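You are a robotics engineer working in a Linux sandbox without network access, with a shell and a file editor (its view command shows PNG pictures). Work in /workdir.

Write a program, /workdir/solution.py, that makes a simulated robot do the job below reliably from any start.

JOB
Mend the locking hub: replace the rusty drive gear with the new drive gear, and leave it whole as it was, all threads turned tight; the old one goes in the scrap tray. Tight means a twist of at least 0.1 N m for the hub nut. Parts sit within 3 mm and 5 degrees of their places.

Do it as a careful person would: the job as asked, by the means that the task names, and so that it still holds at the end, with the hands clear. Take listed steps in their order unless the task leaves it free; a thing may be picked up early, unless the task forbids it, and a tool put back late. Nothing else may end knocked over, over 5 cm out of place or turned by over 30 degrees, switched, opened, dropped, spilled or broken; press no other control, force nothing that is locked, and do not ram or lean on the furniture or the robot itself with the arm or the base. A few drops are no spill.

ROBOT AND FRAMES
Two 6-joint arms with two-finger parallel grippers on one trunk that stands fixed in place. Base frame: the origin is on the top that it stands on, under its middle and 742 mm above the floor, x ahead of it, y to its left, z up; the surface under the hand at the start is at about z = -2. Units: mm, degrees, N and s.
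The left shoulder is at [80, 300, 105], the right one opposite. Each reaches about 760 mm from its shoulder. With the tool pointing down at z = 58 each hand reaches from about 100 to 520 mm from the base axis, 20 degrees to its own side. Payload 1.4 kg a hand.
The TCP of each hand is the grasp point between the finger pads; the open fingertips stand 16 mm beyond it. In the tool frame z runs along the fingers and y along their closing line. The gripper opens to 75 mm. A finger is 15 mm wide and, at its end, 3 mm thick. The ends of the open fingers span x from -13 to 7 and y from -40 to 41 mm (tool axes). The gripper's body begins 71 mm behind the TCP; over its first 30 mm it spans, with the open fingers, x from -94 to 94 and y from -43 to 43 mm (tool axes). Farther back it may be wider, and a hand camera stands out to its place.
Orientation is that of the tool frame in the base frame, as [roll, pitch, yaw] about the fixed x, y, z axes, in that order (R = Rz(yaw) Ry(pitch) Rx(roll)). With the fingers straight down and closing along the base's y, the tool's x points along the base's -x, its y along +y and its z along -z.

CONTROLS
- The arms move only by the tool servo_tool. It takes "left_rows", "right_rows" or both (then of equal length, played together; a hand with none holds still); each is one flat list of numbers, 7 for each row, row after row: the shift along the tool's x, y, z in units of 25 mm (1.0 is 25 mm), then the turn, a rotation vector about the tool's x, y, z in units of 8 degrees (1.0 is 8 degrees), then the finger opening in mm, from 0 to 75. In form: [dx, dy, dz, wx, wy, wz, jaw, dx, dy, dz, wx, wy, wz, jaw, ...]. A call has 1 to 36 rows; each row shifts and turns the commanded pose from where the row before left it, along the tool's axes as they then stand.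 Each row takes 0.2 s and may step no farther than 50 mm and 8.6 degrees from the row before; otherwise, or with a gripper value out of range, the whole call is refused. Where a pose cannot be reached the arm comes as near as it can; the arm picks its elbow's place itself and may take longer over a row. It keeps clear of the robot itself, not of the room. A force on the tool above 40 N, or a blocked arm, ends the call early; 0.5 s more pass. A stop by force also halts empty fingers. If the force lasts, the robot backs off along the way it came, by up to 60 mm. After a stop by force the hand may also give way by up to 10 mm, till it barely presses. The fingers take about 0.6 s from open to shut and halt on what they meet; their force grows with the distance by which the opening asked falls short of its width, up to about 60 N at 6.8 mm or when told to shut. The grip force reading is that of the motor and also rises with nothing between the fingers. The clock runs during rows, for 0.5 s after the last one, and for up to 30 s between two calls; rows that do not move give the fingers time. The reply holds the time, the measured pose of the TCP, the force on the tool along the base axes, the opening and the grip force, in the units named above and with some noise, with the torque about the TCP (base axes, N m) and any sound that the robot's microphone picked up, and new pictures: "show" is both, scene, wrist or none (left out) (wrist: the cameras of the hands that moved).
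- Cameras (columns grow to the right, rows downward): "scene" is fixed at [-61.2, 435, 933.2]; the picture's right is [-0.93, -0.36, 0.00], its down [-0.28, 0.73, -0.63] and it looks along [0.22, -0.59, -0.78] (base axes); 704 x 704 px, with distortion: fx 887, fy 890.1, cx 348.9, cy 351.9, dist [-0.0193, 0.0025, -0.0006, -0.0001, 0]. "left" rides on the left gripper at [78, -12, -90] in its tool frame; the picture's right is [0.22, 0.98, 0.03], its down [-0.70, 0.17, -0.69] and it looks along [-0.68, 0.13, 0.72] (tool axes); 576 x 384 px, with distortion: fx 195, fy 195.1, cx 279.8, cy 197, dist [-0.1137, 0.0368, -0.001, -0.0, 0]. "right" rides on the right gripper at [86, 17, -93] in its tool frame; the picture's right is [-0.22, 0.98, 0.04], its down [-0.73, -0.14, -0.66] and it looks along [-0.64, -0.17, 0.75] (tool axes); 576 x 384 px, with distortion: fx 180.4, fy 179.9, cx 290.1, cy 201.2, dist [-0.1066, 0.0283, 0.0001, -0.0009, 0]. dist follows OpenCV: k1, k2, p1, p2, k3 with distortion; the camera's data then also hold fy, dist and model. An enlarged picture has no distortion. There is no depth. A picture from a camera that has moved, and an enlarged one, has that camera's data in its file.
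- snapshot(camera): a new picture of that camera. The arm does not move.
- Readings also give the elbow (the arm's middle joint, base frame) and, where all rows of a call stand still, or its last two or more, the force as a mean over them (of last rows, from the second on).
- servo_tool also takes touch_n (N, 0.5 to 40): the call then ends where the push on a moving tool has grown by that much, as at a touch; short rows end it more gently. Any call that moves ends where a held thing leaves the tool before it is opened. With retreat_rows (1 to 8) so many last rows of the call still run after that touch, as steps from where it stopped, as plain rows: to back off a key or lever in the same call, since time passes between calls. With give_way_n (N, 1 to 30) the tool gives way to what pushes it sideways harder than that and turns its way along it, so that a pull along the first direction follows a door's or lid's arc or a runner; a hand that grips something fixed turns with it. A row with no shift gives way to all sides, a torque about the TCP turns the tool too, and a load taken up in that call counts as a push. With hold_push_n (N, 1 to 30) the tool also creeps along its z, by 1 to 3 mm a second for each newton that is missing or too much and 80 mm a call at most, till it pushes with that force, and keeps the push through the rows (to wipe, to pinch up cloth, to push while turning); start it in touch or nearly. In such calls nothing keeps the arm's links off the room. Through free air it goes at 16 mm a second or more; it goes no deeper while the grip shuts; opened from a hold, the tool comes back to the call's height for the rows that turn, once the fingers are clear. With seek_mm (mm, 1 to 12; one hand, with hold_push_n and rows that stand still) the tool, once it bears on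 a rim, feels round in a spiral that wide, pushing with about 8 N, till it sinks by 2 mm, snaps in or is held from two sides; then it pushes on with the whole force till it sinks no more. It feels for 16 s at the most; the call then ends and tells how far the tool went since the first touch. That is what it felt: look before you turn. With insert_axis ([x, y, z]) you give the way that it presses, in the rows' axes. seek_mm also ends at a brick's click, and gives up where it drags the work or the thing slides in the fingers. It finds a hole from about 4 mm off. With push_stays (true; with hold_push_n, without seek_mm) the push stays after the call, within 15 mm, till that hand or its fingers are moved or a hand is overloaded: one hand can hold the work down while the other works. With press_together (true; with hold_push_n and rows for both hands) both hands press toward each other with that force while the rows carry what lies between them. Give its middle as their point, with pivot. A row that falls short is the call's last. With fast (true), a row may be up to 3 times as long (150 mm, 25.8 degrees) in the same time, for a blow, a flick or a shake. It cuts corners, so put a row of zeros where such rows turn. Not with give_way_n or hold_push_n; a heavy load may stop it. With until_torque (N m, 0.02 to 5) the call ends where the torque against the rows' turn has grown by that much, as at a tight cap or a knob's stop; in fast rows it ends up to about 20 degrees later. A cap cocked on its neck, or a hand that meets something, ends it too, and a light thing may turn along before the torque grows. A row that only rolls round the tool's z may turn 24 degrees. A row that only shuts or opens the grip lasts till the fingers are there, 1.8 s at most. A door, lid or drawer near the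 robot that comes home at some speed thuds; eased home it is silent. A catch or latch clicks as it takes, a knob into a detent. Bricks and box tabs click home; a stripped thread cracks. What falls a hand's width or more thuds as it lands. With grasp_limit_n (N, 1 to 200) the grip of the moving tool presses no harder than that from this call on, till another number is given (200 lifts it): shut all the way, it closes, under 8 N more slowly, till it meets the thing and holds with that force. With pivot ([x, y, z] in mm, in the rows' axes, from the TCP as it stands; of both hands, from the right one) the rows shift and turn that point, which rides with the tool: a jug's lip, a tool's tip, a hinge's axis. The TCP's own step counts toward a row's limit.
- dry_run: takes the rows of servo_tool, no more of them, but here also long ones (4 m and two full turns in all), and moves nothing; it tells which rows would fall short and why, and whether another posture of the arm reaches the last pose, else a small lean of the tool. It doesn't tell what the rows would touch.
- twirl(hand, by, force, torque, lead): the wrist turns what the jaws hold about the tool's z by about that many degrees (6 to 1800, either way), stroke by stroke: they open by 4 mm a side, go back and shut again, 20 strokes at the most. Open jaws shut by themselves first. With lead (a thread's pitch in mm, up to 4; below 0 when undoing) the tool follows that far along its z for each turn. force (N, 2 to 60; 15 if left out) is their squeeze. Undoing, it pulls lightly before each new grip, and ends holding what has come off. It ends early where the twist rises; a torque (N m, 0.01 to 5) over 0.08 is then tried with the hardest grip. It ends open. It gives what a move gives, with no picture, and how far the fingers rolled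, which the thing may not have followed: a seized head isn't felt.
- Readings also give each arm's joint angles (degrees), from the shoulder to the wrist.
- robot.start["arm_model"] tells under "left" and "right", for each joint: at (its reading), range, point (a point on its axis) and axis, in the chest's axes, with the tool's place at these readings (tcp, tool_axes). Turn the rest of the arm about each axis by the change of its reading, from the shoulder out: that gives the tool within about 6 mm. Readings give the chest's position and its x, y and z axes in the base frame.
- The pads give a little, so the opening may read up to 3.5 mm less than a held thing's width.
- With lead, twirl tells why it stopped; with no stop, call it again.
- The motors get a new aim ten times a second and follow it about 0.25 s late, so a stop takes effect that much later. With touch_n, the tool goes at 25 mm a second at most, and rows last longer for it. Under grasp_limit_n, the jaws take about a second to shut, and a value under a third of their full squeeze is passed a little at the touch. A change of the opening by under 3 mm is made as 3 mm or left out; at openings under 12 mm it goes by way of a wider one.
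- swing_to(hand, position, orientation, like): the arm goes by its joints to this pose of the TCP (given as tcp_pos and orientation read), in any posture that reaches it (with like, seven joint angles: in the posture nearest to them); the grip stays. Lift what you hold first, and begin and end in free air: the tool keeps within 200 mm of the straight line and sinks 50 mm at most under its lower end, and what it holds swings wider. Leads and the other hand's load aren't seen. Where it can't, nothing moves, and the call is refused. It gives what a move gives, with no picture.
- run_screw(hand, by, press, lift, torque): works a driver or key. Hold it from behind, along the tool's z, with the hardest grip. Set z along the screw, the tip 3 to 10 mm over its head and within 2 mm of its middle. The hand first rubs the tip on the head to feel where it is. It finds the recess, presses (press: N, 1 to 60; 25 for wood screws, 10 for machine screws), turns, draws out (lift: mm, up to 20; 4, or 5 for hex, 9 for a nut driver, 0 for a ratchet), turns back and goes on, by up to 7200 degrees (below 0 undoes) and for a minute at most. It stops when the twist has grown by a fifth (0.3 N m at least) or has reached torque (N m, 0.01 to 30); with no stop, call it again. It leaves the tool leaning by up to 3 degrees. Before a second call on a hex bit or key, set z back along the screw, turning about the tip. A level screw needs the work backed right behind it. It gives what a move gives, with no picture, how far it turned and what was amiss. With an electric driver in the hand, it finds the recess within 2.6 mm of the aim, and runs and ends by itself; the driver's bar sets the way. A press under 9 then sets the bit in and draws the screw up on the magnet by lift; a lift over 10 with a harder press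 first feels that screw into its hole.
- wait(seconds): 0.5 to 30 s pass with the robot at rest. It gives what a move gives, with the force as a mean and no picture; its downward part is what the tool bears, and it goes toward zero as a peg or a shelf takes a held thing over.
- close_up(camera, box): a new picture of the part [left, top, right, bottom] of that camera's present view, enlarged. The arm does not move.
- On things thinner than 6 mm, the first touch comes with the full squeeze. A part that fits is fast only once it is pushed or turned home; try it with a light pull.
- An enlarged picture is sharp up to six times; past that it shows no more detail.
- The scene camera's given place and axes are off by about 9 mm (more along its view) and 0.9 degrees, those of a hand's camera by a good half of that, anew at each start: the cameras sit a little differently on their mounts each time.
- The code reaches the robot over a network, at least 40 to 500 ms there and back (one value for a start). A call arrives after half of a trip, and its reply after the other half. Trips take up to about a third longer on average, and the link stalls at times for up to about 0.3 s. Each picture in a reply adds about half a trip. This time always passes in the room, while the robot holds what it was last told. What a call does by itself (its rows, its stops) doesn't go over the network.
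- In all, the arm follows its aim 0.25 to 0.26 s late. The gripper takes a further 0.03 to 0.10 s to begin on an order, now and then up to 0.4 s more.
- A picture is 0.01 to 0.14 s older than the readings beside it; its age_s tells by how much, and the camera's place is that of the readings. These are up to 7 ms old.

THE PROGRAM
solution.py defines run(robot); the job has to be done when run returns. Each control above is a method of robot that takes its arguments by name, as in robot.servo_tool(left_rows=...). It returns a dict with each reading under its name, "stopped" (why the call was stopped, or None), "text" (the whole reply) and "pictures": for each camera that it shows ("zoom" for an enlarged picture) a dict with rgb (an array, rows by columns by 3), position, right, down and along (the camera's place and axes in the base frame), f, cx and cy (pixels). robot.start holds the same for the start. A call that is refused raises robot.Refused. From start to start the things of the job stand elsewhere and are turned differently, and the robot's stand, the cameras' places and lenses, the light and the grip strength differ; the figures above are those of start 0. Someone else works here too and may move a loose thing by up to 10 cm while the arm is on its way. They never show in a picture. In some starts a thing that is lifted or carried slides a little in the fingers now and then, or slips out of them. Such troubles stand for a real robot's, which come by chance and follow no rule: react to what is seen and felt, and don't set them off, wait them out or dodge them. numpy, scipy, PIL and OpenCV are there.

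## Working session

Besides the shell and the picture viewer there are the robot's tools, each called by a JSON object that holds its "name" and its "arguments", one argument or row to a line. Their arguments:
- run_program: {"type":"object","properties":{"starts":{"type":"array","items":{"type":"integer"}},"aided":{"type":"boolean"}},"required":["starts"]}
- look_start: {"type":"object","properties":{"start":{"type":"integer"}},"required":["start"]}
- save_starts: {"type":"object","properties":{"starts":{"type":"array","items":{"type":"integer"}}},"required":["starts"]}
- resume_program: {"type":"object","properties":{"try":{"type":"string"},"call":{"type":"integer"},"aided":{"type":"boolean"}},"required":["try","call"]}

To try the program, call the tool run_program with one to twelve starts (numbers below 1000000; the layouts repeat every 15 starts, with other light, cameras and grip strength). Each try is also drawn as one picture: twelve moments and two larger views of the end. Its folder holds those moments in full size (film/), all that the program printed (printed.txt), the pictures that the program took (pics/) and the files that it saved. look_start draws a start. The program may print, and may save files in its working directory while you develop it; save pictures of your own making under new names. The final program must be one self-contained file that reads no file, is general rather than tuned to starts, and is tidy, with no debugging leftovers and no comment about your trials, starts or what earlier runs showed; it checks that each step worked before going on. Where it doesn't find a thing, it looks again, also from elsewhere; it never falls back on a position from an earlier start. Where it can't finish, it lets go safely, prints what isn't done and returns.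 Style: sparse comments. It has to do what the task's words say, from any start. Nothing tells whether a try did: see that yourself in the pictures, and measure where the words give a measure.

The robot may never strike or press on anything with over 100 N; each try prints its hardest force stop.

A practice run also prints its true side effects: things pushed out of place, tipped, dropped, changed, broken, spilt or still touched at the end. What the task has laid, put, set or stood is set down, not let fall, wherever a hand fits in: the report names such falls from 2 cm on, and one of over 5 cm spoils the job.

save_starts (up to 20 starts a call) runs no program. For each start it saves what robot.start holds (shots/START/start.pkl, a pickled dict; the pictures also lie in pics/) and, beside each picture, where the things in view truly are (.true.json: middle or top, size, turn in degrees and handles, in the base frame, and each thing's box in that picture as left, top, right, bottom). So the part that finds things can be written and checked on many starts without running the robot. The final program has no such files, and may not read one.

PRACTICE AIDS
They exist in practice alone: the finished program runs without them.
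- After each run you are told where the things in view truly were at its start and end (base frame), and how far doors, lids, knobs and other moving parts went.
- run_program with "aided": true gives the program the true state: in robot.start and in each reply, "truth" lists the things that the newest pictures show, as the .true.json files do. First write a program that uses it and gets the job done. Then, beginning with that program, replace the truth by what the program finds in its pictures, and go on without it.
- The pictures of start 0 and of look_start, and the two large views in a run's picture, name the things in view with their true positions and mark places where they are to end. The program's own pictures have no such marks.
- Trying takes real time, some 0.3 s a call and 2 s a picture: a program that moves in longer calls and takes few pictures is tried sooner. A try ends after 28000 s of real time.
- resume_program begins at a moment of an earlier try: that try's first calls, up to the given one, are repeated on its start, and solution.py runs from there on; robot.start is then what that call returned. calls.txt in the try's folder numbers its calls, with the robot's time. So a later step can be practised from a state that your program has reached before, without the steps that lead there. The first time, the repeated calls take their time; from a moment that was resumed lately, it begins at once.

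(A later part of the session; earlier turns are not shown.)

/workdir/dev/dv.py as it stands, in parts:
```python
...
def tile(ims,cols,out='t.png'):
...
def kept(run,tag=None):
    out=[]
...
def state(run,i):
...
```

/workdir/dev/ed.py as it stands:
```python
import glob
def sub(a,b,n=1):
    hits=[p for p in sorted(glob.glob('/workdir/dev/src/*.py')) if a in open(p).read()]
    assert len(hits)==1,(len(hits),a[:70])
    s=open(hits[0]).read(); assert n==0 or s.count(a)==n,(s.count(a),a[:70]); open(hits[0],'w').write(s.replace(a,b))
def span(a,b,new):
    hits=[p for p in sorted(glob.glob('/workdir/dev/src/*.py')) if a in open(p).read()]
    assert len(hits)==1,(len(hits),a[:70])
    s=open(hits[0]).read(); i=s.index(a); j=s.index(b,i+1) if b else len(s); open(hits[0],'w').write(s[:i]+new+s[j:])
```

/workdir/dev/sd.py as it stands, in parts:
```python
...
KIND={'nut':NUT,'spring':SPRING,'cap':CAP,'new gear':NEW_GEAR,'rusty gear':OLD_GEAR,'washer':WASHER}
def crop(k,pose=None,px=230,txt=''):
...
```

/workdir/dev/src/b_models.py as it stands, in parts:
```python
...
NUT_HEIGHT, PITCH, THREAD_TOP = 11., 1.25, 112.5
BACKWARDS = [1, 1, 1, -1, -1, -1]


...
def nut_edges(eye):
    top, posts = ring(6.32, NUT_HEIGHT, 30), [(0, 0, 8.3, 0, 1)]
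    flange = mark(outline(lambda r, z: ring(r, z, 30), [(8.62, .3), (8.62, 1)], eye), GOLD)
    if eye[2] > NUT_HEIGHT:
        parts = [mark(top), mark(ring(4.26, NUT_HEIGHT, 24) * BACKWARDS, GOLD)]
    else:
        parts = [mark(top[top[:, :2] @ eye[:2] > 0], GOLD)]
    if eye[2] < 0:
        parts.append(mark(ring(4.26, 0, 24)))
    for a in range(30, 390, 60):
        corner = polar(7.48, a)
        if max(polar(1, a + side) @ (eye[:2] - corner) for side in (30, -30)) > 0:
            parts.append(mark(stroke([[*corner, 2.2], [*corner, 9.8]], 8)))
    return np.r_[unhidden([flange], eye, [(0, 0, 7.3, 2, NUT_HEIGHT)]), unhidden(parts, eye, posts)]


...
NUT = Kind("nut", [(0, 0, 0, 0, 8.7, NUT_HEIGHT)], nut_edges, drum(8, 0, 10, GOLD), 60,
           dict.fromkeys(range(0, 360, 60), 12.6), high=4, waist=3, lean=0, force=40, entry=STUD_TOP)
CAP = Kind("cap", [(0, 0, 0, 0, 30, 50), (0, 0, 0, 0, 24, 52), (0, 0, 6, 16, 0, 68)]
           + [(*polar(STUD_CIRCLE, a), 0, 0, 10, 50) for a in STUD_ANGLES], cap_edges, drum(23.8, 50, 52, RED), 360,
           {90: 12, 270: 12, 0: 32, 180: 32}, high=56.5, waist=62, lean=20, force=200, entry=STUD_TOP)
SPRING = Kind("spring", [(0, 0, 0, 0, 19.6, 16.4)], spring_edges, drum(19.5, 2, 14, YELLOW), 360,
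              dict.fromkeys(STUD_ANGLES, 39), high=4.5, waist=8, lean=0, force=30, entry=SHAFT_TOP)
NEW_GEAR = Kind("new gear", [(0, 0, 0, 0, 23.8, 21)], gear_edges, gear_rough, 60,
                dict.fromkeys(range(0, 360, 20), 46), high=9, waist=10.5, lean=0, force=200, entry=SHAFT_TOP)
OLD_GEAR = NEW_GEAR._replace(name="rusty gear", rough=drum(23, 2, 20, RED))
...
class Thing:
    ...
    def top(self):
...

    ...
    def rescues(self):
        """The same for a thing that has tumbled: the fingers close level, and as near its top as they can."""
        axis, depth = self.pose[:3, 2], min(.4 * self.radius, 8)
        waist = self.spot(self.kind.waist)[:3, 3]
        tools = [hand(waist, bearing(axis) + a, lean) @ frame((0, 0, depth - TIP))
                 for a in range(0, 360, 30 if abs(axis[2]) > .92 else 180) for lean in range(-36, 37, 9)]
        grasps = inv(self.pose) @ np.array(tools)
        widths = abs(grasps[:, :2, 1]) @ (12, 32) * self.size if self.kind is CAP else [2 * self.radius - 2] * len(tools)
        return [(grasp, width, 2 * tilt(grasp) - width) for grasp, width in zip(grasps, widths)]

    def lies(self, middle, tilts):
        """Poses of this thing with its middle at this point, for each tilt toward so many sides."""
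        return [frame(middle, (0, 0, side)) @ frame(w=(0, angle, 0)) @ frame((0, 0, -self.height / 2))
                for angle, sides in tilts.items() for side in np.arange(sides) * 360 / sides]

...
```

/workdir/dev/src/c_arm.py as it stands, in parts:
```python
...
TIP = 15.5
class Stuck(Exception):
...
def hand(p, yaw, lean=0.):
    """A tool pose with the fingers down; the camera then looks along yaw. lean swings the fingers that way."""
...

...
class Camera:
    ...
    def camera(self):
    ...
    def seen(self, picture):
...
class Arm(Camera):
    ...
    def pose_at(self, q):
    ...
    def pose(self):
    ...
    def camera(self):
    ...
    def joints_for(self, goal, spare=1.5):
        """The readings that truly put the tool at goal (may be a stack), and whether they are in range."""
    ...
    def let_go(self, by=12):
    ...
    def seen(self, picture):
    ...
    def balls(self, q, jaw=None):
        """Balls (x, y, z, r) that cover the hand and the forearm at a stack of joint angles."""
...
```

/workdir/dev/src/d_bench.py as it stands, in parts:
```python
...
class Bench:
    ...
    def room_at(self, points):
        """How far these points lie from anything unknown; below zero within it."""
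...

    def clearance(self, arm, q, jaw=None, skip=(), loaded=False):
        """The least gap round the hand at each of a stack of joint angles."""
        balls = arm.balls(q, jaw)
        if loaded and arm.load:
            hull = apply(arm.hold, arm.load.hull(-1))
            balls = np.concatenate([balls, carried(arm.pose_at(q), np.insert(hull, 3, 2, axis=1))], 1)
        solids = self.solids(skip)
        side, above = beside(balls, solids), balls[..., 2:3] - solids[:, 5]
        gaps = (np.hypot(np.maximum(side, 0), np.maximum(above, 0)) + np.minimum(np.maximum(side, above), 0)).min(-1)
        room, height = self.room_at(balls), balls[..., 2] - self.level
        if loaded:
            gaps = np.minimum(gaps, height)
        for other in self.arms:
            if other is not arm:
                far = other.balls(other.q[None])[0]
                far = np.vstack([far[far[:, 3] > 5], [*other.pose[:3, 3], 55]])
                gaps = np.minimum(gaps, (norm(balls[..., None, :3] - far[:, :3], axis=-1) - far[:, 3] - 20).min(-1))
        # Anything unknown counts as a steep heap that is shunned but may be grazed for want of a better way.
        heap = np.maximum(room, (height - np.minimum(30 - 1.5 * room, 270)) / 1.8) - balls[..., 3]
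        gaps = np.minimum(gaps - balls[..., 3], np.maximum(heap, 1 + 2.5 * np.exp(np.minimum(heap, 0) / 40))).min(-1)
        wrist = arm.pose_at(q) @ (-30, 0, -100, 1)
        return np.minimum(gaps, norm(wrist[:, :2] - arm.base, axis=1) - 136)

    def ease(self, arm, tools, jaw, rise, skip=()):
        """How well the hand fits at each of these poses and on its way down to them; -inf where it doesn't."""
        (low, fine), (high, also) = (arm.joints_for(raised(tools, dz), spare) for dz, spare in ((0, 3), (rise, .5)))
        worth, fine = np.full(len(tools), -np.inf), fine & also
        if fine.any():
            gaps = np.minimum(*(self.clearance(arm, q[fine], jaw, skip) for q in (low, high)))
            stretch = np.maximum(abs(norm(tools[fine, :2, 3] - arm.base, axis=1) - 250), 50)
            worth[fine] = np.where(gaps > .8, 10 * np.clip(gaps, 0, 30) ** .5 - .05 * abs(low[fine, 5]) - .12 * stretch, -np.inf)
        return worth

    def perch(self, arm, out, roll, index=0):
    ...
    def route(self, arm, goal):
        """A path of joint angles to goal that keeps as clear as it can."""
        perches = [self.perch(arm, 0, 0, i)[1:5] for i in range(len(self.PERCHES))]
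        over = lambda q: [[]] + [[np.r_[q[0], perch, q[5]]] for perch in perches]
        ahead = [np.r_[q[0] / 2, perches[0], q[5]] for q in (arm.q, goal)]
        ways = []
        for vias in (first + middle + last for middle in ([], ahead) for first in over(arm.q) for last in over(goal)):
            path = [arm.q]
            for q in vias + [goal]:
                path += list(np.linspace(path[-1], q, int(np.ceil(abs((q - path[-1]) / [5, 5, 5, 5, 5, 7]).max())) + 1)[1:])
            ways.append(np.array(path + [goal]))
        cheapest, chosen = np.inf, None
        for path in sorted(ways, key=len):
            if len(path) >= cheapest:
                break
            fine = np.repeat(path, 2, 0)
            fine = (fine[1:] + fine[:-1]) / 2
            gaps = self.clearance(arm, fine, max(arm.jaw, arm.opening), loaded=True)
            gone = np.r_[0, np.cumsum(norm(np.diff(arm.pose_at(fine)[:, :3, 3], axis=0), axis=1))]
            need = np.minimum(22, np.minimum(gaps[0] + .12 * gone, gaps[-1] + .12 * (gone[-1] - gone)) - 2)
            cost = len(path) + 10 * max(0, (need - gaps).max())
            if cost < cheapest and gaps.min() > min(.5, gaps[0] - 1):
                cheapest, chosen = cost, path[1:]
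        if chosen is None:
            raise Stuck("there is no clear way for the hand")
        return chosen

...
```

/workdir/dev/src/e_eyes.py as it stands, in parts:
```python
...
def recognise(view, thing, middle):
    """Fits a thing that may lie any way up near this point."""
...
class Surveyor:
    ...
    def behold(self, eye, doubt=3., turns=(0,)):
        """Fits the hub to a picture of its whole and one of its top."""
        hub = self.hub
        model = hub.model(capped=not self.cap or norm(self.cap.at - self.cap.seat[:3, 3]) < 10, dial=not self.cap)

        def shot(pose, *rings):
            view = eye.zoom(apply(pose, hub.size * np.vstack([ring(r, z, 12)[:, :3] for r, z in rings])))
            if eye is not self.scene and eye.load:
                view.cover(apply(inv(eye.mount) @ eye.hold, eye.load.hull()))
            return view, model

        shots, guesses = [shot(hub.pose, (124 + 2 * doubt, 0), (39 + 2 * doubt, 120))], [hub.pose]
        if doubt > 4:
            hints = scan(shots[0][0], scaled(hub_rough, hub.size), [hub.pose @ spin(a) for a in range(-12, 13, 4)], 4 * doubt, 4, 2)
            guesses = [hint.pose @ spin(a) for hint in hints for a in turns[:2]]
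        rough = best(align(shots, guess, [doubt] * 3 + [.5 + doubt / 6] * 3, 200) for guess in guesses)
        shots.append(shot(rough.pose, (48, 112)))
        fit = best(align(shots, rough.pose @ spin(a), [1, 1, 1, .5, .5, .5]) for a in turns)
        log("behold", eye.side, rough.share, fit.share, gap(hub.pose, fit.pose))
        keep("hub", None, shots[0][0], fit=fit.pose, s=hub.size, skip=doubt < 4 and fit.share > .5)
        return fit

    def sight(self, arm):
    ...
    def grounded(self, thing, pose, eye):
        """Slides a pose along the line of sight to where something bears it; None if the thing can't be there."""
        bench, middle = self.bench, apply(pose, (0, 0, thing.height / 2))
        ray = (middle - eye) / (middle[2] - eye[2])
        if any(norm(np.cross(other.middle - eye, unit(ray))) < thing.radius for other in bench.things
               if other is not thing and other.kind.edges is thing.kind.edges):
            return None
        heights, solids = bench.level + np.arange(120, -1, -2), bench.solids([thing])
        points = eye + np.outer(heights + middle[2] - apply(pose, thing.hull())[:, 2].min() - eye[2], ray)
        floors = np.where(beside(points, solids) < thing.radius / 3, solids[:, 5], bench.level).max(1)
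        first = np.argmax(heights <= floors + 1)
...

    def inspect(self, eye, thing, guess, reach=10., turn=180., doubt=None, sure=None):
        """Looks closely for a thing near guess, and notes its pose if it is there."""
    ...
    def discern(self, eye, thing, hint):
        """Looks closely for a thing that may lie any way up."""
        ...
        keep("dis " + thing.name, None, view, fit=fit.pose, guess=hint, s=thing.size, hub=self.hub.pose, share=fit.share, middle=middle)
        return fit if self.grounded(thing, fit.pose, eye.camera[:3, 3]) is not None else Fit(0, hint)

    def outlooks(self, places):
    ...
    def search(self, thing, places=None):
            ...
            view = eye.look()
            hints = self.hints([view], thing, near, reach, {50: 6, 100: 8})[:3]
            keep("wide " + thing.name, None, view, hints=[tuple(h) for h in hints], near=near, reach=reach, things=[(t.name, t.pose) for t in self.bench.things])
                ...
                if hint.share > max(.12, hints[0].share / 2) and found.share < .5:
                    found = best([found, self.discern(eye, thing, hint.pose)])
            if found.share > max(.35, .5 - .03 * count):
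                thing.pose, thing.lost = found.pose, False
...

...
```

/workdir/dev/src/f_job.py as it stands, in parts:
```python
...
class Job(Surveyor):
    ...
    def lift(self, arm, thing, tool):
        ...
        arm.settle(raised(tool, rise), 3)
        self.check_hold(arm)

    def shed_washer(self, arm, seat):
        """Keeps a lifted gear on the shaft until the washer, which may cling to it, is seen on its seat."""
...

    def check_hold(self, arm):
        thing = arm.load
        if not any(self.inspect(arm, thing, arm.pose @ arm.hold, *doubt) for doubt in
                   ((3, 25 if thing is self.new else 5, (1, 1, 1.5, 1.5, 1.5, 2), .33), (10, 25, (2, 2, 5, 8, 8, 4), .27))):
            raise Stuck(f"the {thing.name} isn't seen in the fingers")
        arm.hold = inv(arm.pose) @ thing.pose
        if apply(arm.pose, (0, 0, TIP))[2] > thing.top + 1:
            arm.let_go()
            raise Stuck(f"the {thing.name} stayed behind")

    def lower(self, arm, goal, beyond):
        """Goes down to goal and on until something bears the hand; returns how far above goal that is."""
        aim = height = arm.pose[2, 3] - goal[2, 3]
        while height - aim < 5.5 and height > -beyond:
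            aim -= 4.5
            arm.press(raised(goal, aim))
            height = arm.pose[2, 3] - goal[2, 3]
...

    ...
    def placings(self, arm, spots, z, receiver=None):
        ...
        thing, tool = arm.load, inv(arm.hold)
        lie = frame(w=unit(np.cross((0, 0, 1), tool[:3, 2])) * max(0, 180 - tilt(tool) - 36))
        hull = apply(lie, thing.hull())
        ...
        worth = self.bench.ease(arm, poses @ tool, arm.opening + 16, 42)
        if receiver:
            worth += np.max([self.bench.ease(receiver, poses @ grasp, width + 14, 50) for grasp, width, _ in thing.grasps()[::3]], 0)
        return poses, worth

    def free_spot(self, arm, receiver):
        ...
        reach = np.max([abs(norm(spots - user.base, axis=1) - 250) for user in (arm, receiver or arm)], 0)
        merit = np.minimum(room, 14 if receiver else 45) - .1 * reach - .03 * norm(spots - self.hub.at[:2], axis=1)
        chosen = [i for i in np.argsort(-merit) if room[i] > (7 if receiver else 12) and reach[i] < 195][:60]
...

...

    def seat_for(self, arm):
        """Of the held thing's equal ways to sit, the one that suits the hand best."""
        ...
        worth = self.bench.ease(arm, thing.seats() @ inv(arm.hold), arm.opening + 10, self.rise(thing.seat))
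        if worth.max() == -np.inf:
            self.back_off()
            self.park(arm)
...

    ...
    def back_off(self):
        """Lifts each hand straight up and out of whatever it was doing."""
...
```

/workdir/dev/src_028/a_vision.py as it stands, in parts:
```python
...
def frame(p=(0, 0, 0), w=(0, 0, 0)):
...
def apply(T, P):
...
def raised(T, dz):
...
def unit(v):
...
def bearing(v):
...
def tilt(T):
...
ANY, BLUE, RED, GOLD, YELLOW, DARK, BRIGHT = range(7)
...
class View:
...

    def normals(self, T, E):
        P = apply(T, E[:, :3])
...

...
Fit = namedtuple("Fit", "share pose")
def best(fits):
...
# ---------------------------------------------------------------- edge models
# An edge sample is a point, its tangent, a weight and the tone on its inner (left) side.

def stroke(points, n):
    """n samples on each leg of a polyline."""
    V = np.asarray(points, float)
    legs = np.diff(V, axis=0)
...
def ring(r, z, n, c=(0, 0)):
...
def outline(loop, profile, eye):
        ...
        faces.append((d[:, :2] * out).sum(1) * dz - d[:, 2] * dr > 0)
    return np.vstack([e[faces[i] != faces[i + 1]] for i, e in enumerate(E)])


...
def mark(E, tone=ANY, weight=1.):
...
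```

```bash
cd /workdir/dev; cat > e1.py <<'EOF'
from ed import *
sub("    return np.vstack([e[faces[i] != faces[i + 1]] for i, e in enumerate(E)])",
    "    return np.vstack([e[faces[i] != faces[i + 1]] * (1 if eye[2] > e[0, 2] else BACKWARDS) for i, e in enumerate(E)])")
sub("BACKWARDS = [1, 1, 1, -1, -1, -1]\n","")
sub("tone on its inner (left) side.\n","tone on its inner (left) side.\n\nBACKWARDS = [1, 1, 1, -1, -1, -1]\n\n")
sub("parts = [mark(top[top[:, :2] @ eye[:2] > 0], GOLD)]","parts = [mark(top[top[:, :2] @ eye[:2] > 0] * BACKWARDS, GOLD)]")
sub("parts.append(mark(ring(4.26, 0, 24)))","parts.append(mark(ring(4.26, 0, 24), ANY, .6))")
sub('''    def normals(self, T, E):''','''    def only_golden(self):
        """Hides all but the yellow and golden patches with their surroundings."""
        g, b = self.img[..., 1], self.img[..., 2]
        hue = (g - b) / (g + b + 20)
        self.open &= cv2.dilate((hue > max(.25, np.median(hue) + .17)).astype(np.uint8), np.ones((11, 11)))

    def normals(self, T, E):''')
sub('''            hints = self.hints([view], thing, near, reach, {50''','''            if thing.kind in (NUT, SPRING):
                view.only_golden()
            hints = self.hints([view], thing, near, reach, {50''')
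sub("high=4, waist=3","high=4.6, waist=3")
sub('''        room, height = self.room_at(balls), balls[..., 2] - self.level
        if loaded:
            gaps = np.minimum(gaps, height)
''','''        if loaded:
            gaps = np.minimum(gaps, balls[..., 2] - self.level)
''')
sub('''        # Anything unknown counts as a steep heap that is shunned but may be grazed for want of a better way.
        heap = np.maximum(room, (height - np.minimum(30 - 1.5 * room, 270)) / 1.8) - balls[..., 3]
        gaps = np.minimum(gaps - balls[..., 3], np.maximum(heap, 1 + 2.5 * np.exp(np.minimum(heap, 0) / 40))).min(-1)
''','''        gaps = np.minimum((gaps - balls[..., 3]).min(-1), np.maximum(self.leeway(balls), 3.5))
''')
sub('''    def clearance(self''','''    def leeway(self, balls):
        """The gap to anything unknown, taken for a steep heap: shunned, but not barred, as it may be flat."""
        room, height = self.room_at(balls), balls[..., 2] - self.level
        return (np.maximum(room, (height - np.minimum(25 - 1.9 * room, 290)) / 2.15) - balls[..., 3]).min(-1)

    def clearance(self''')
sub('''            stretch = np.maximum(abs(norm(tools[fine, :2, 3] - arm.base, axis=1) - 250), 50)
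            worth[fine] = np.where(gaps > .8, 10 * np.clip(gaps, 0, 30) ** .5 - .05 * abs(low[fine, 5]) - .12 * stretch, -np.inf)
''','''            stretch = np.maximum(abs(norm(tools[fine, :2, 3] - arm.base, axis=1) - 250), 50)
            cost = .05 * abs(low[fine, 5]) + .12 * stretch - 5 * np.minimum(self.leeway(arm.balls(low[fine], jaw)), 0)
            worth[fine] = np.where(gaps > .8, 10 * np.clip(gaps, 0, 30) ** .5 - cost, -np.inf)
''')
sub('''            cost = len(path) + 10 * max(0, (need - gaps).max())
''','''            leeway = self.leeway(arm.balls(path))
            cost = len(path) + 10 * max(0, (need - gaps).max()) + 5 * max(0, min(0, *leeway[[0, -1]]) - leeway.min())
''')
sub('''        over = lambda q: [[]] + [[np.r_[q[0], perch, q[5]]] for perch in perches]
        ahead = [np.r_[q[0] / 2, perches[0], q[5]] for q in (arm.q, goal)]
        ways = []
        for vias in (first + middle + last for middle in ([], ahead) for first in over(arm.q) for last in over(goal)):
''','''        over = lambda q: [[]] + [[np.r_[q[0], perch, q[5]]] for perch in perches]
        ahead = [np.r_[q[0] / 2, perches[0], q[5]] for q in (arm.q, goal)]
        line = arm.pose_at(np.linspace(arm.q, goal, 7))
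        hops, fine = arm.joints_for([raised(pose, line[:, 2, 3].max() + dz - pose[2, 3]) for pose in line for dz in (12, 25)])
        ways = []
        for vias in [[q] for q in hops[fine]] + [a + b + c for b in ([], ahead) for a in over(arm.q) for c in over(goal)]:
''')
span("        tools = [hand(waist","    def lies",'''        grasps = inv(self.pose) @ [hand(waist, bearing(axis) + a, lean) @ frame((0, 0, depth - TIP))
                                   for a in range(0, 360, 30 if abs(axis[2]) > .92 else 90) for lean in range(-36, 37, 9)]
        options = []
        for grasp in grasps:
            x, y, z = abs(grasp[:3, 1])
            if z < .4:
                width = self.size * (12 * x + 32 * y) if self.kind is CAP else 2 * self.radius - 2
                options.append((grasp, width, 2 * tilt(grasp) - width))
            elif z > .9 and self.kind is not CAP:
                options.append((grasp, self.height, tilt(self.pose @ grasp) - 50))
        return options

''')
sub('''max(0, 180 - tilt(tool) - 36))''','''max(0, 180 - tilt(tool) - 36 * (abs(tool[2, 1]) < .6)))''')
sub('''        if receiver:
            worth += np.max([self.bench.ease(receiver''','''        if tilt(lie) > 45:
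            again = [[hand(pose[:3, 3] + (0, 0, 9), bearing(pose[:3, 2]) + a, lean) for pose in poses] for a, lean in ((0, -36), (180, 36))]
            worth += np.max([self.bench.ease(arm, np.array(tools), 2 * thing.radius + 12, 42) for tools in again], 0).clip(-200)
        elif receiver:
            worth += np.max([self.bench.ease(receiver''')
sub("merit = np.minimum(room, 14 if receiver else 45)","merit = np.minimum(room, 14 if receiver else 90 if tilt(arm.hold) < 140 else 45)")
span("    def check_hold","    def lower",'''    def check_hold(self, arm):
        """Notes how the held thing sits in the fingers, and tells whether it was seen."""
        thing, guess = arm.load, arm.pose @ arm.hold
        if not any(self.inspect(arm, thing, guess, *doubt) for doubt in
                   ((3, 25 if thing is self.new else 5, (1, 1, 1.5, 1.5, 1.5, 2), .33), (10, 25, (2, 2, 5, 8, 8, 4), .27))):
            fit = self.discern(arm, thing, guess)
            if fit.share < .27:
                return False
            thing.pose = fit.pose
        arm.hold = inv(arm.pose) @ thing.pose
        if apply(arm.pose, (0, 0, TIP))[2] > thing.top + 1:
            arm.let_go()
            raise Stuck(f"the {thing.name} stayed behind")
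        return True

''')
sub('''            self.check_hold(arm)
            seat = self.seat_for(arm)
''','''            seat = self.seat_for(arm, self.check_hold(arm))
''')
sub("def seat_for(self, arm):","def seat_for(self, arm, seen=True):")
sub('''        if worth.max() == -np.inf:
            self.back_off()''','''        if worth.max() == -np.inf or not seen:
            self.back_off()''')
sub('''        return fit if self.grounded(thing, fit.pose, eye.camera[:3, 3]) is not None else Fit(0, hint)
''','''        return fit
''')
sub('''                    found = best([found, self.discern(eye, thing, hint.pose)])
            if found.share > max(.35, .5 - .03 * count):''','''                    fit = self.discern(eye, thing, hint.pose)
                    if self.grounded(thing, fit.pose, eye.camera[:3, 3]) is not None:
                        found = best([found, fit])
            if found.share > max(.32, .47 - .04 * count):''')
sub('''        if any(norm(np.cross(other.middle - eye, unit(ray))) < thing.radius for other in bench.things
               if other is not thing and other.kind.edges is thing.kind.edges):''','''        alike = (NUT, SPRING) if thing.kind is NUT else (NEW_GEAR, OLD_GEAR) if thing.kind.edges is gear_edges else ()
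        if any(norm(np.cross(other.middle - eye, unit(ray))) < other.radius + 2
               for other in bench.things if other is not thing and other.kind in alike):''')
EOF
python3 e1.py; cat > m3.py <<'EOF'
from sd import *
K=[k for k in kept(sys.argv[1],sys.argv[2]) if eval(sys.argv[3])]; ims=[]
for k in K:
    t=Thing(KIND[k['tag'][4:]],k['fit'],k['s']); f=recognise(k['v'],t,k['middle']); ims.append(crop(k,f.pose,txt=f"{k['i']} {f.share:.2f} t{tilt(f.pose):.0f}"))
tile(ims,8)
EOF
python3 m3.py 030_start20 'dis nut' "k['i'] in (51,59,62,66,70,78,144,150)"
cat > m5.py <<'EOF'
from dv import *
J=state('030_start20',3); n=J.nuts[0]
for k in kept('030_start20','wide nut'):
    v=k['v']; v.only_golden(); t=time.time(); h=J.hints([v],n,k['near'],k['reach'],{50:6,100:8})[:3]; print(k['i'],[(round(x.share,2),*x.pose[:3,3].round().astype(int).tolist()) for x in h],round(time.time()-t,1))
EOF
python3 m5.py | sed 's/np.float64//g'
```

```text
40 [((0.75), 331, -158, 5), ((0.0), 304, -175, 2), ((0.0), 103, -267, 9)] 1.6
50 [((0.79), 320, -117, 2), ((0.01), 176, -147, 118), ((0.0), 112, -336, -5)] 1.5
57 [((0.65), 266, -369, -5), ((0.0), 92, -537, -5), ((0.0), 92, -465, -5)] 0.9
61 [((0.74), 269, -366, -5), ((0.12), 195, -150, 119), ((0.0), 20, -393, -5)] 1.6
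65 [((0.7), 269, -369, -5), ((0.0), 20, -393, -5), ((0.0), 92, -537, -5)] 1.9
69 [((0.86), 271, -363, 2), ((0.33), 334, -412, 12), ((0.3), 301, -439, 6)] 1.9
73 [((0.89), 269, -362, 2), ((0.27), 314, -426, 6), ((0.24), 266, -469, 8)] 5.7
77 [((0.67), 268, -372, -5), ((0.0), -8, -828, -5), ((0.0), -8, -756, -5)] 3.6
86 [((0.82), 271, -364, 2), ((0.0), 93, -541, -5), ((0.0), 93, -469, -5)] 1.1
96 [((0.72), 368, -29, 2), ((0.03), 173, -146, 118), ((0.0), 112, -326, -5)] 1.2
101 [((0.0), 95, 11, -5), ((0.0), 171, -204, 13), ((0.0), 177, -84, 41)] 1.2
105 [((0.35), 180, -174, 107), ((0.16), 185, -129, 115), ((0.0), 95, -61, -5)] 1.4
109 [((0.33), 180, -188, 101), ((0.0), 95, -61, -5), ((0.0), 167, -277, -5)] 2.3
113 [((0.0), 23, -133, -5), ((0.0), 86, -253, 25), ((0.0), 94, -203, -3)] 1.8
117 [((0.33), 334, -414, 10), ((0.27), 280, -457, 8), ((0.27), 230, -502, 8)] 6.9
121 [((0.0), -8, -828, -5), ((0.0), -8, -756, -5), ((0.0), -8, -684, -5)] 3.8
125 [((0.04), 187, -129, 121), ((0.0), 195, -178, 105), ((0.0), -8, -828, -5)] 4.7
129 [((0.72), 323, 215, 2), ((0.0), -8, -828, -5), ((0.0), -8, -756, -5)] 5.9
143 [((0.78), 233, 39, 2), ((0.07), 244, 20, 2), ((0.02), 154, -121, 70)] 1.3
147 [((0.63), 235, 39, -5), ((0.09), 187, -161, 121), ((0.01), 243, 57, 5)] 1.3
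156 [((0.8), 335, -205, 2), ((0.0), 226, -382, -5), ((0.0), 226, -310, -5)] 1.0
```

View /workdir/dev/t.png

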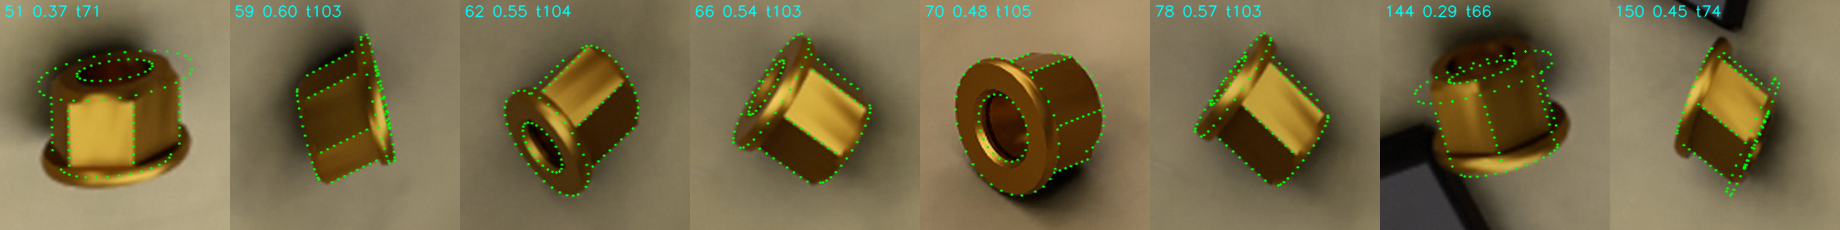

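```bash
cd /workdir/dev && wc -l src/*.py && cat mk && cat ed.py && cat src/a_vision.py
```

```text
  381 src/a_vision.py
  220 src/b_models.py
  229 src/c_arm.py
  171 src/d_bench.py
  269 src/e_eyes.py
  469 src/f_job.py
 1739 total
#!/bin/bash
# mk FROM UPTO extra...
cd /workdir/dev; (cat src/*.py devlog.py; echo "FROM=$1; UPTO=$2"; cat devrun.py "${@:3}") > ../solution.py; python3 -m py_compile ../solution.py; rm -rf ../__pycache__; date
import glob
def sub(a,b,n=1):
    hits=[p for p in sorted(glob.glob('/workdir/dev/src/*.py')) if a in open(p).read()]
    assert len(hits)==1,(len(hits),a[:70])
    s=open(hits[0]).read(); assert n==0 or s.count(a)==n,(s.count(a),a[:70]); open(hits[0],'w').write(s.replace(a,b))
def span(a,b,new):
    hits=[p for p in sorted(glob.glob('/workdir/dev/src/*.py')) if a in open(p).read()]
    assert len(hits)==1,(len(hits),a[:70])
    s=open(hits[0]).read(); i=s.index(a); j=s.index(b,i+1) if b else len(s); open(hits[0],'w').write(s[:i]+new+s[j:])
"""Mends the locking hub: swaps the rusty drive gear for the new one and closes the hub again.

The arms read their own pose only roughly, so all fine work is steered by edge models of the
hub, its parts and the fingers, which are fitted to enlarged pictures of the hand cameras.
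Lengths are in mm and angles in degrees; poses are 4x4 matrices.
"""
from collections import namedtuple
from itertools import chain

import cv2
import numpy as np
from numpy.linalg import inv, norm
from scipy.optimize import least_squares
from scipy.spatial.transform import Rotation

RNG = np.random.default_rng(0)


# ---------------------------------------------------------------- geometry

def frame(p=(0, 0, 0), w=(0, 0, 0)):
    T = np.eye(4)
    T[:3, :3] = cv2.Rodrigues(np.radians(np.asarray(w, float)))[0]
    T[:3, 3] = p
    return T


def step(x):
    return frame(x[:3], x[3:6])


def gap(A, B):
    """Shift and turn that lead from pose A to pose B, in A's axes."""
    D = inv(A) @ B
    return np.r_[D[:3, 3], Rotation.from_matrix(D[:3, :3]).as_rotvec(degrees=True)]


def apply(T, P):
    return np.asarray(P, float) @ T[:3, :3].T + T[:3, 3]


def carried(poses, balls):
    """Balls (x, y, z, r) as they ride with each of a stack of poses."""
    middles = balls[:, :3] @ poses[:, :3, :3].swapaxes(1, 2) + poses[:, None, :3, 3]
    return np.concatenate([middles, 0 * middles[..., :1] + balls[:, 3:]], -1)


def raised(T, dz):
    return frame((0, 0, dz)) @ T


def unit(v):
    return v / (norm(v, axis=-1, keepdims=True) + 1e-12)


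def spin(angle):
    return frame(w=(0, 0, angle))


def polar(r, angle):
    return r * np.array([np.cos(np.radians(angle)), np.sin(np.radians(angle))])


def bearing(v):
    return np.degrees(np.arctan2(v[1], v[0]))


def wrap(angle, period=360):
    return (angle + period / 2) % period - period / 2


def tilt(T):
    return np.degrees(np.arccos(np.clip(T[2, 2], -1, 1)))


# ---------------------------------------------------------------- pictures

ANY, BLUE, RED, GOLD, YELLOW, DARK, BRIGHT = range(7)


def tones(rgb):
    r, g, b = np.moveaxis(rgb, -1, 0)
    light = np.log(r + g + b + 40) / 3
    warm = .6 * g + .4 * r
    return np.stack([light, (.7 * b + .3 * g - r) / (b + r + 20), (r - g) / (r + g + 20),
                     (warm - b) / (warm + b + 20), (g - b) / (g + b + 120), -light, light], -1)


class View:
    def __init__(self, pic):
        self.rgb = np.ascontiguousarray(pic["rgb"])
        self.img = cv2.GaussianBlur(self.rgb.astype(np.float32), (0, 0), 0.7)
        self.size = np.array(self.rgb.shape[1::-1])
        self.f = np.array([pic["f"], pic.get("fy", pic["f"])])
        self.c = np.array([pic["cx"], pic["cy"]])
        self.dist = np.array(pic.get("dist", np.zeros(5)), float)
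        self.told = frame(pic["position"])
        axes = np.array([pic["right"], pic["down"], pic["along"]]).T
        self.told[:3, :3] = Rotation.from_matrix(axes).as_matrix()
        self.pose = self.told
        self.open, self.known_slopes = np.ones(self.rgb.shape[:2], np.uint8), {}

    def project(self, P):
        z = np.maximum(P[..., 2], 1e-3)
        x, y = P[..., 0] / z, P[..., 1] / z
        k1, k2, p1, p2 = self.dist[:4]
        r2 = np.minimum(x * x + y * y, 9)
        g = 1 + k1 * r2 + k2 * r2 * r2 + 2 * p1 * np.clip(y, -3, 3) + 2 * p2 * np.clip(x, -3, 3)
        return np.stack([x * g + p2 * r2, y * g + p1 * r2], -1) * self.f + self.c

    def pixels(self, points):
        return self.project(apply(inv(self.pose), points))

    def ground(self, uv, z):
        """Where the rays through these pixels meet the level z."""
        want = (np.asarray(uv, float) - self.c) / self.f
        P = np.concatenate([want, np.ones(want.shape[:-1] + (1,))], -1)
        for _ in range(12):
            r2 = (P[..., :2] ** 2).sum(-1, keepdims=True)
            slope = np.maximum(1 + 3 * self.dist[0] * r2 + 5 * self.dist[1] * r2 * r2, .8)
            P[..., :2] += (want - (self.project(P) - self.c) / self.f) / slope
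        rays, eye = P @ self.pose[:3, :3].T, self.pose[:3, 3]
        return eye + rays * (z - eye[2]) / np.minimum(rays[..., 2:], -1e-3)

    def box(self, P):
        """The part of the picture that holds these points (camera frame), or None."""
        uv = self.project(P[P[:, 2] > 10])
        if not len(uv):
            return None
        low, high = np.clip([uv.min(0) - 6, uv.max(0) + 6], 0, self.size)
        return [int(x) for x in (*low, *high)] if min(high - low) >= 16 else None

    def sample(self, uv, img=None):
        m = np.clip(uv, -1e4, 1e4).astype(np.float32)
        return cv2.remap(self.img if img is None else img, m[..., 0], m[..., 1],
                         cv2.INTER_LINEAR, borderMode=cv2.BORDER_REPLICATE)

    def shows(self, uv):
        inside = ((uv > 3) & (uv < self.size - 4)).all(-1)
        at = np.clip(uv, 0, self.size - 1).round().astype(int)
        return inside & (self.open[at[..., 1], at[..., 0]] > 0)

    def cover(self, P, margin=4):
        """Marks the hull of these points (camera frame) as hiding what lies behind it."""
        hull = cv2.convexHull(np.clip(self.project(P), -8000, 8000).astype(np.int32))
        cv2.fillConvexPoly(self.open, hull, 0)
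        cv2.polylines(self.open, [hull], True, 0, 2 * margin)

    def only_golden(self):
        """Hides all but the yellow and golden patches with their surroundings."""
        g, b = self.img[..., 1], self.img[..., 2]
        hue = (g - b) / (g + b + 20)
        self.open &= cv2.dilate((hue > max(.25, np.median(hue) + .17)).astype(np.uint8), np.ones((11, 11)))

    def normals(self, T, E):
        P = apply(T, E[:, :3])
        uv = self.project(P)
        t = unit(self.project(P + .05 * E[:, 3:6] @ T[:3, :3].T) - uv)
        return uv, np.c_[t[:, 1], -t[:, 0]]

    def edges(self, uv, n, tone, reach):
        """For each half pixel of each search line: the nearest edge's offset and its worth."""
        o = np.arange(-reach - 2.5, reach + 2.6, .5)
        line = uv[:, None] + o[None, :, None] * n[:, None]
        t = np.c_[-n[:, 1], n[:, 0]][:, None]
        c = sum(self.sample(line + k * t) for k in (-1.3, 0, 1.3)) / 3
        g = norm(c[:, 6:-2] - c[:, 2:-6], axis=2)
        before, here, after = g[:, :-2], g[:, 1:-1], g[:, 2:]
        contrast = here / np.sqrt(c[:, 5:-5].mean(2) + 30)
        worth = contrast ** 2 / (contrast ** 2 + 1.5)
        hue = np.take_along_axis(tones(c), tone[:, None, None], 2)[..., 0]
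        agrees = np.clip((hue[:, 10:] - hue[:, :-10]) / .1, 0, 1)
        worth *= np.where(tone[:, None] == ANY, 1, agrees) * ((here >= before) & (here > after))
        worth *= self.shows(line[:, 5:-5]) & (worth > .2)
        place = o[5:-5] + np.clip(.25 * (before - after) / np.minimum(before - 2 * here + after, -1e-6), -.5, .5)
        k = np.arange(worth.shape[1])
        low = np.maximum.accumulate(np.where(worth > 0, k, -9999), 1)
        high = np.minimum.accumulate(np.where(worth > 0, k, 9999)[:, ::-1], 1)[:, ::-1]
        near = np.clip(np.where(k - low < high - k, low, high), 0, k[-1])
        return np.take_along_axis(place, near, 1), np.take_along_axis(worth, near, 1)

    def slopes(self, shrink):
        """For each tone, the way in which it grows, in a picture that is smaller by that factor."""
        if shrink in self.known_slopes:
            return self.known_slopes[shrink]
        small = lambda img: cv2.resize(img, None, fx=1 / shrink, fy=1 / shrink, interpolation=cv2.INTER_AREA)
        du, dv = np.gradient(tones(cv2.GaussianBlur(small(self.img), (0, 0), 1)), axis=(1, 0))
        gain = small(self.open)[..., None] / np.sqrt(du * du + dv * dv + .025 ** 2)
        slopes = np.stack([(d * gain).astype(np.float16) for d in (du, dv)], -1)
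        slopes[[0, -1]] = slopes[:, [0, -1]] = 0
        return self.known_slopes.setdefault(shrink, slopes)

    def bare(self, points):
        """Which pixels show bare table: the large, even patches of the commonest colour at these points."""
        logs = np.log(cv2.GaussianBlur(self.img, (0, 0), 1.2) + 6)
        hue, light = logs @ [[1, .5], [-1, .5], [0, -1]], logs.mean(2)
        uv = self.pixels(points[norm(points - self.pose[:3, 3], axis=1) < 3 * self.pose[2, 3]])
        u, v = uv[self.shows(uv)].astype(int).T
        if len(u) < 20:
            return 0 * self.open
        hues, lights = (x[v, u][::len(u) // 600 + 1] for x in (hue, light))
        alike = norm(hues[:, None] - hues, axis=2) < .045
        table = alike[np.argmax(alike @ (np.exp(lights) * np.clip(hues[:, 1], .02, .2)))]
        off = norm((hue - np.median(hues[table], 0)) / (.06, .085), axis=2)
        mask = ((off < 1) & (np.hypot(*np.gradient(light)) < .06)).astype(np.uint8)
        holes = cv2.connectedComponents(1 - mask)[1]
        mask[np.bincount(holes.ravel())[holes] < 40] = 1
        mask = cv2.morphologyEx(mask * self.open, cv2.MORPH_OPEN, np.ones((5, 5)))
        patch = cv2.connectedComponents(mask)[1]
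        area, offs, sums = (np.bincount(patch.ravel(), x.ravel()) for x in (mask, off, light))
        sure = (area > 800) & (np.bincount(patch[v, u], minlength=len(area)) > 10)
        return mask * (sure & (offs < .65 * area) & (sums > (np.median(lights[table]) - .35) * area))[patch]


Fit = namedtuple("Fit", "share pose")


def best(fits):
    return max(fits, key=lambda fit: fit.share)


def search_lines(shots, T, spread):
    lines = []
    for view, model in shots:
        M = inv(view.pose) @ T
        E = model(inv(M)[:3, 3])
        uv, n = view.normals(M, E)
        seen = view.shows(uv)
        if seen.any():
            E, uv, n = E[seen], uv[seen], n[seen]
            J = np.stack([((view.project(apply(M @ step(d), E[:, :3])) - uv) * n).sum(1)
                          for d in 1e-3 * np.eye(6)], 1) * 1e3
            lines.append((view, E, uv, n, J))
    if sum(len(line[1]) for line in lines) < 12:
        return None
    J = np.vstack([line[4] for line in lines])
    reach = int(np.clip(3 * np.percentile(norm(J @ spread, axis=1), 90), 5, 70))
    found = [view.edges(uv, n, E[:, 7].astype(int), reach) for view, E, uv, n, _ in lines]
    place, worth = (np.vstack(x) for x in zip(*found))
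    return J, place, worth, np.concatenate([line[1][:, 6] for line in lines]), reach


def align(shots, guess, doubt, tries=60):
    """Fits an object's pose to shots (view, edge model), and tells what share of its edges was found.

    doubt is how far the guess may be off along and about each of the object's axes. Many starting
    poses each settle on the edges nearest to them, and the one that explains most edges wins.
    """
    doubt = np.asarray(doubt, float)
    T = guess
    for width, count in ((1, tries), (.4, tries // 2), (.15, tries // 3), (0, 1)):
        lines = search_lines(shots, T, np.diag(doubt * width))
        if lines is None:
            return Fit(0., guess)
        J, place, worth, weight, reach = lines
        rows, JJ = np.arange(len(J)), (J[:, :, None] * J[:, None]).reshape(len(J), 36)
        home = gap(T, guess)
        scale = width * np.linspace(0, 1.3, max(count, 1))[:, None]
        X = RNG.normal(size=(len(scale), 6)) * doubt * scale
        blur = np.maximum(1, width * np.median(norm(J * doubt, axis=1)) * RNG.uniform(.1, .8, scale.shape))
        for cooled in np.r_[np.linspace(0, 1, 8), 1, 1]:
            sigma = blur ** (1 - cooled) * .8 ** cooled
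            at = X @ J.T
            k = np.clip(np.round(2 * (at + reach)).astype(int), 0, 4 * reach)
            target, value = place[rows, k], worth[rows, k] * weight
            w = value / (1 + ((target - at) / sigma) ** 2) ** 2 / sigma ** 2
            info = (w @ JJ).reshape(-1, 6, 6)
            X = np.linalg.solve(info + np.diag(doubt ** -2), ((w * target) @ J + home / doubt ** 2)[..., None])[..., 0]
        support = (value * np.exp(-.5 * ((target - X @ J.T) / .8) ** 2)).sum(1)
        winner = np.argmax(support - .5 * (((X - home) / doubt) ** 2).sum(1))
        T = T @ step(X[winner])
    return Fit(support[winner] / max(weight.sum(), 50), T)


def scan(view, model, guesses, reach, pitch, count=5):
    """Slides each guess over a level grid; returns the best few placements."""
    to_camera = inv(view.pose)
    ticks = pitch * np.arange(-np.ceil(reach / pitch), np.ceil(reach / pitch) + 1)
    shifts = np.stack([*np.meshgrid(ticks, ticks), 0 * ticks + 0 * ticks[:, None]], -1).reshape(-1, 3)
    shrink = np.clip(.55 * pitch * view.f[0] / max(apply(to_camera, guesses[0][:3, 3])[2], 50), 1, 16)
    shrink = 2 ** (round(3 * np.log2(shrink)) / 3)
    slopes, found = view.slopes(shrink), []
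    for guess in guesses:
        M = to_camera @ guess
        E = model(inv(M)[:3, 3])
        E = E[np.linspace(0, len(E) - 1, min(len(E), 150)).astype(int)]
        n, tone = view.normals(M, E)[1], E[:, 7].astype(int)
        uv = view.project(apply(M, E[:, :3]) + (shifts @ to_camera[:3, :3].T)[:, None])
        at = np.clip((uv + .5) / shrink, 0, np.array(slopes.shape[1::-1]) - 1).astype(int)
        slope = slopes[at[..., 1], at[..., 0], tone]
        across, along = (slope * n).sum(-1), (slope * n[:, ::-1] * (1, -1)).sum(-1)
        score = (across * np.where(tone == ANY, across, abs(across)) - along ** 2 / 2) @ E[:, 6] / E[:, 6].sum()
        peaks = np.flatnonzero(score >= cv2.dilate(score.reshape(len(ticks), -1), np.ones((3, 3))).ravel())
        found += [Fit(score[i], frame(shifts[i]) @ guess) for i in peaks[np.argsort(-score[peaks])[:count]]]
    return sorted(found, key=lambda fit: -fit.share)[:count]


# ---------------------------------------------------------------- edge models
# An edge sample is a point, its tangent, a weight and the tone on its inner (left) side.

BACKWARDS = [1, 1, 1, -1, -1, -1]


def stroke(points, n):
    """n samples on each leg of a polyline."""
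    V = np.asarray(points, float)
    legs = np.diff(V, axis=0)
    P = V[:-1, None] + legs[:, None] * ((np.arange(n) + .5) / n)[:, None]
    return np.c_[P.reshape(-1, 3), np.repeat(unit(legs), n, 0)]


def ring(r, z, n, c=(0, 0)):
    a = (np.arange(n) + .5) * 2 * np.pi / n
    return np.c_[c[0] + r * np.cos(a), c[1] + r * np.sin(a), 0 * a + z, -np.sin(a), np.cos(a), 0 * a]


def polygon(r, z, sides, n, c=(0, 0), phase=0):
    """A regular polygon whose sides lie r from its middle."""
    x, y = polar(r / np.cos(np.pi / sides), phase + (np.arange(sides + 1) - .5) * 360 / sides)
    return stroke(np.c_[c[0] + x, c[1] + y, 0 * x + z], n)


def oblong(a, b, z, n):
    return stroke([[a, -b, z], [a, b, z], [-a, b, z], [-a, -b, z], [a, -b, z]], n)


def star(flank, z, count, n):
    """A loop of equal teeth, from the points (distance out, half width) of one flank."""
    tooth = [(r, -w, z) for r, w in flank] + [(r, w, z) for r, w in flank[::-1]]
    V = np.vstack([apply(spin(i * 360 / count), tooth) for i in range(count)])
    return stroke(np.r_[V, V[:1]], n)


def outline(loop, profile, eye):
    """Level parts of the silhouette of a convex stack of loops, given from the bottom up as (r, z)."""
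    E = [loop(r, z) for r, z in profile]
    out = np.c_[E[0][:, 4], -E[0][:, 3]]
    faces = [np.full(len(out), eye[2] < profile[0][1])]
    for i, e in enumerate(E):
        dr, dz = np.subtract(profile[i + 1], profile[i]) if i + 1 < len(E) else (-1, 0)
        d = eye - e[:, :3]
        faces.append((d[:, :2] * out).sum(1) * dz - d[:, 2] * dr > 0)
    return np.vstack([e[faces[i] != faces[i + 1]] * (1 if eye[2] > e[0, 2] else BACKWARDS) for i, e in enumerate(E)])


def flanks(r, z0, z1, n, eye, c=(0, 0)):
    """The two upright silhouette lines of a cylinder."""
    d = eye[:2] - c
    half = np.degrees(np.arccos(min(r / (norm(d) + 1e-9), 1)))
    a, b = c + polar(r, bearing(d) + half), c + polar(r, bearing(d) - half)
    return np.vstack([stroke([[*a, z0], [*a, z1]], n), stroke([[*b, z1], [*b, z0]], n)])


def mark(E, tone=ANY, weight=1.):
    return np.c_[E, np.full(len(E), weight), np.full(len(E), tone)]


def drum(r, z0, z1, tone):
    """A rough model: the silhouette of an upright cylinder."""
    return lambda eye: mark(np.r_[outline(lambda r, z: ring(r, z, 28), [(r, z0), (r, z1)], eye),
                                  flanks(r, z0, z1, 2, eye)], tone)


def unhidden(parts, eye, posts):
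    """Drops the samples that lie behind upright cylinders (x, y, r, z0, z1)."""
    E = np.vstack(parts)
    d = eye - E[:, :3]
    dz = np.where(abs(d[:, 2]) < 1e-6, 1e-6, d[:, 2])
    keep = np.ones(len(E), bool)
    for x, y, r, z0, z1 in posts:
        ta, tb = (z0 - E[:, 2]) / dz, (z1 - E[:, 2]) / dz
        t0, t1 = np.maximum(np.minimum(ta, tb), 0), np.minimum(np.maximum(ta, tb), 1)
        q = E[:, :2] - (x, y)
        t = np.clip(-(q * d[:, :2]).sum(1) / ((d[:, :2] ** 2).sum(1) + 1e-9), t0, t1)
        keep &= (t1 <= t0) | (norm(q + t[:, None] * d[:, :2], axis=1) >= r)
    return E[keep]


def scaled(model, s, **options):
    return lambda eye: model(eye / s, **options) * [s, s, s, 1, 1, 1, 1, 1]
```

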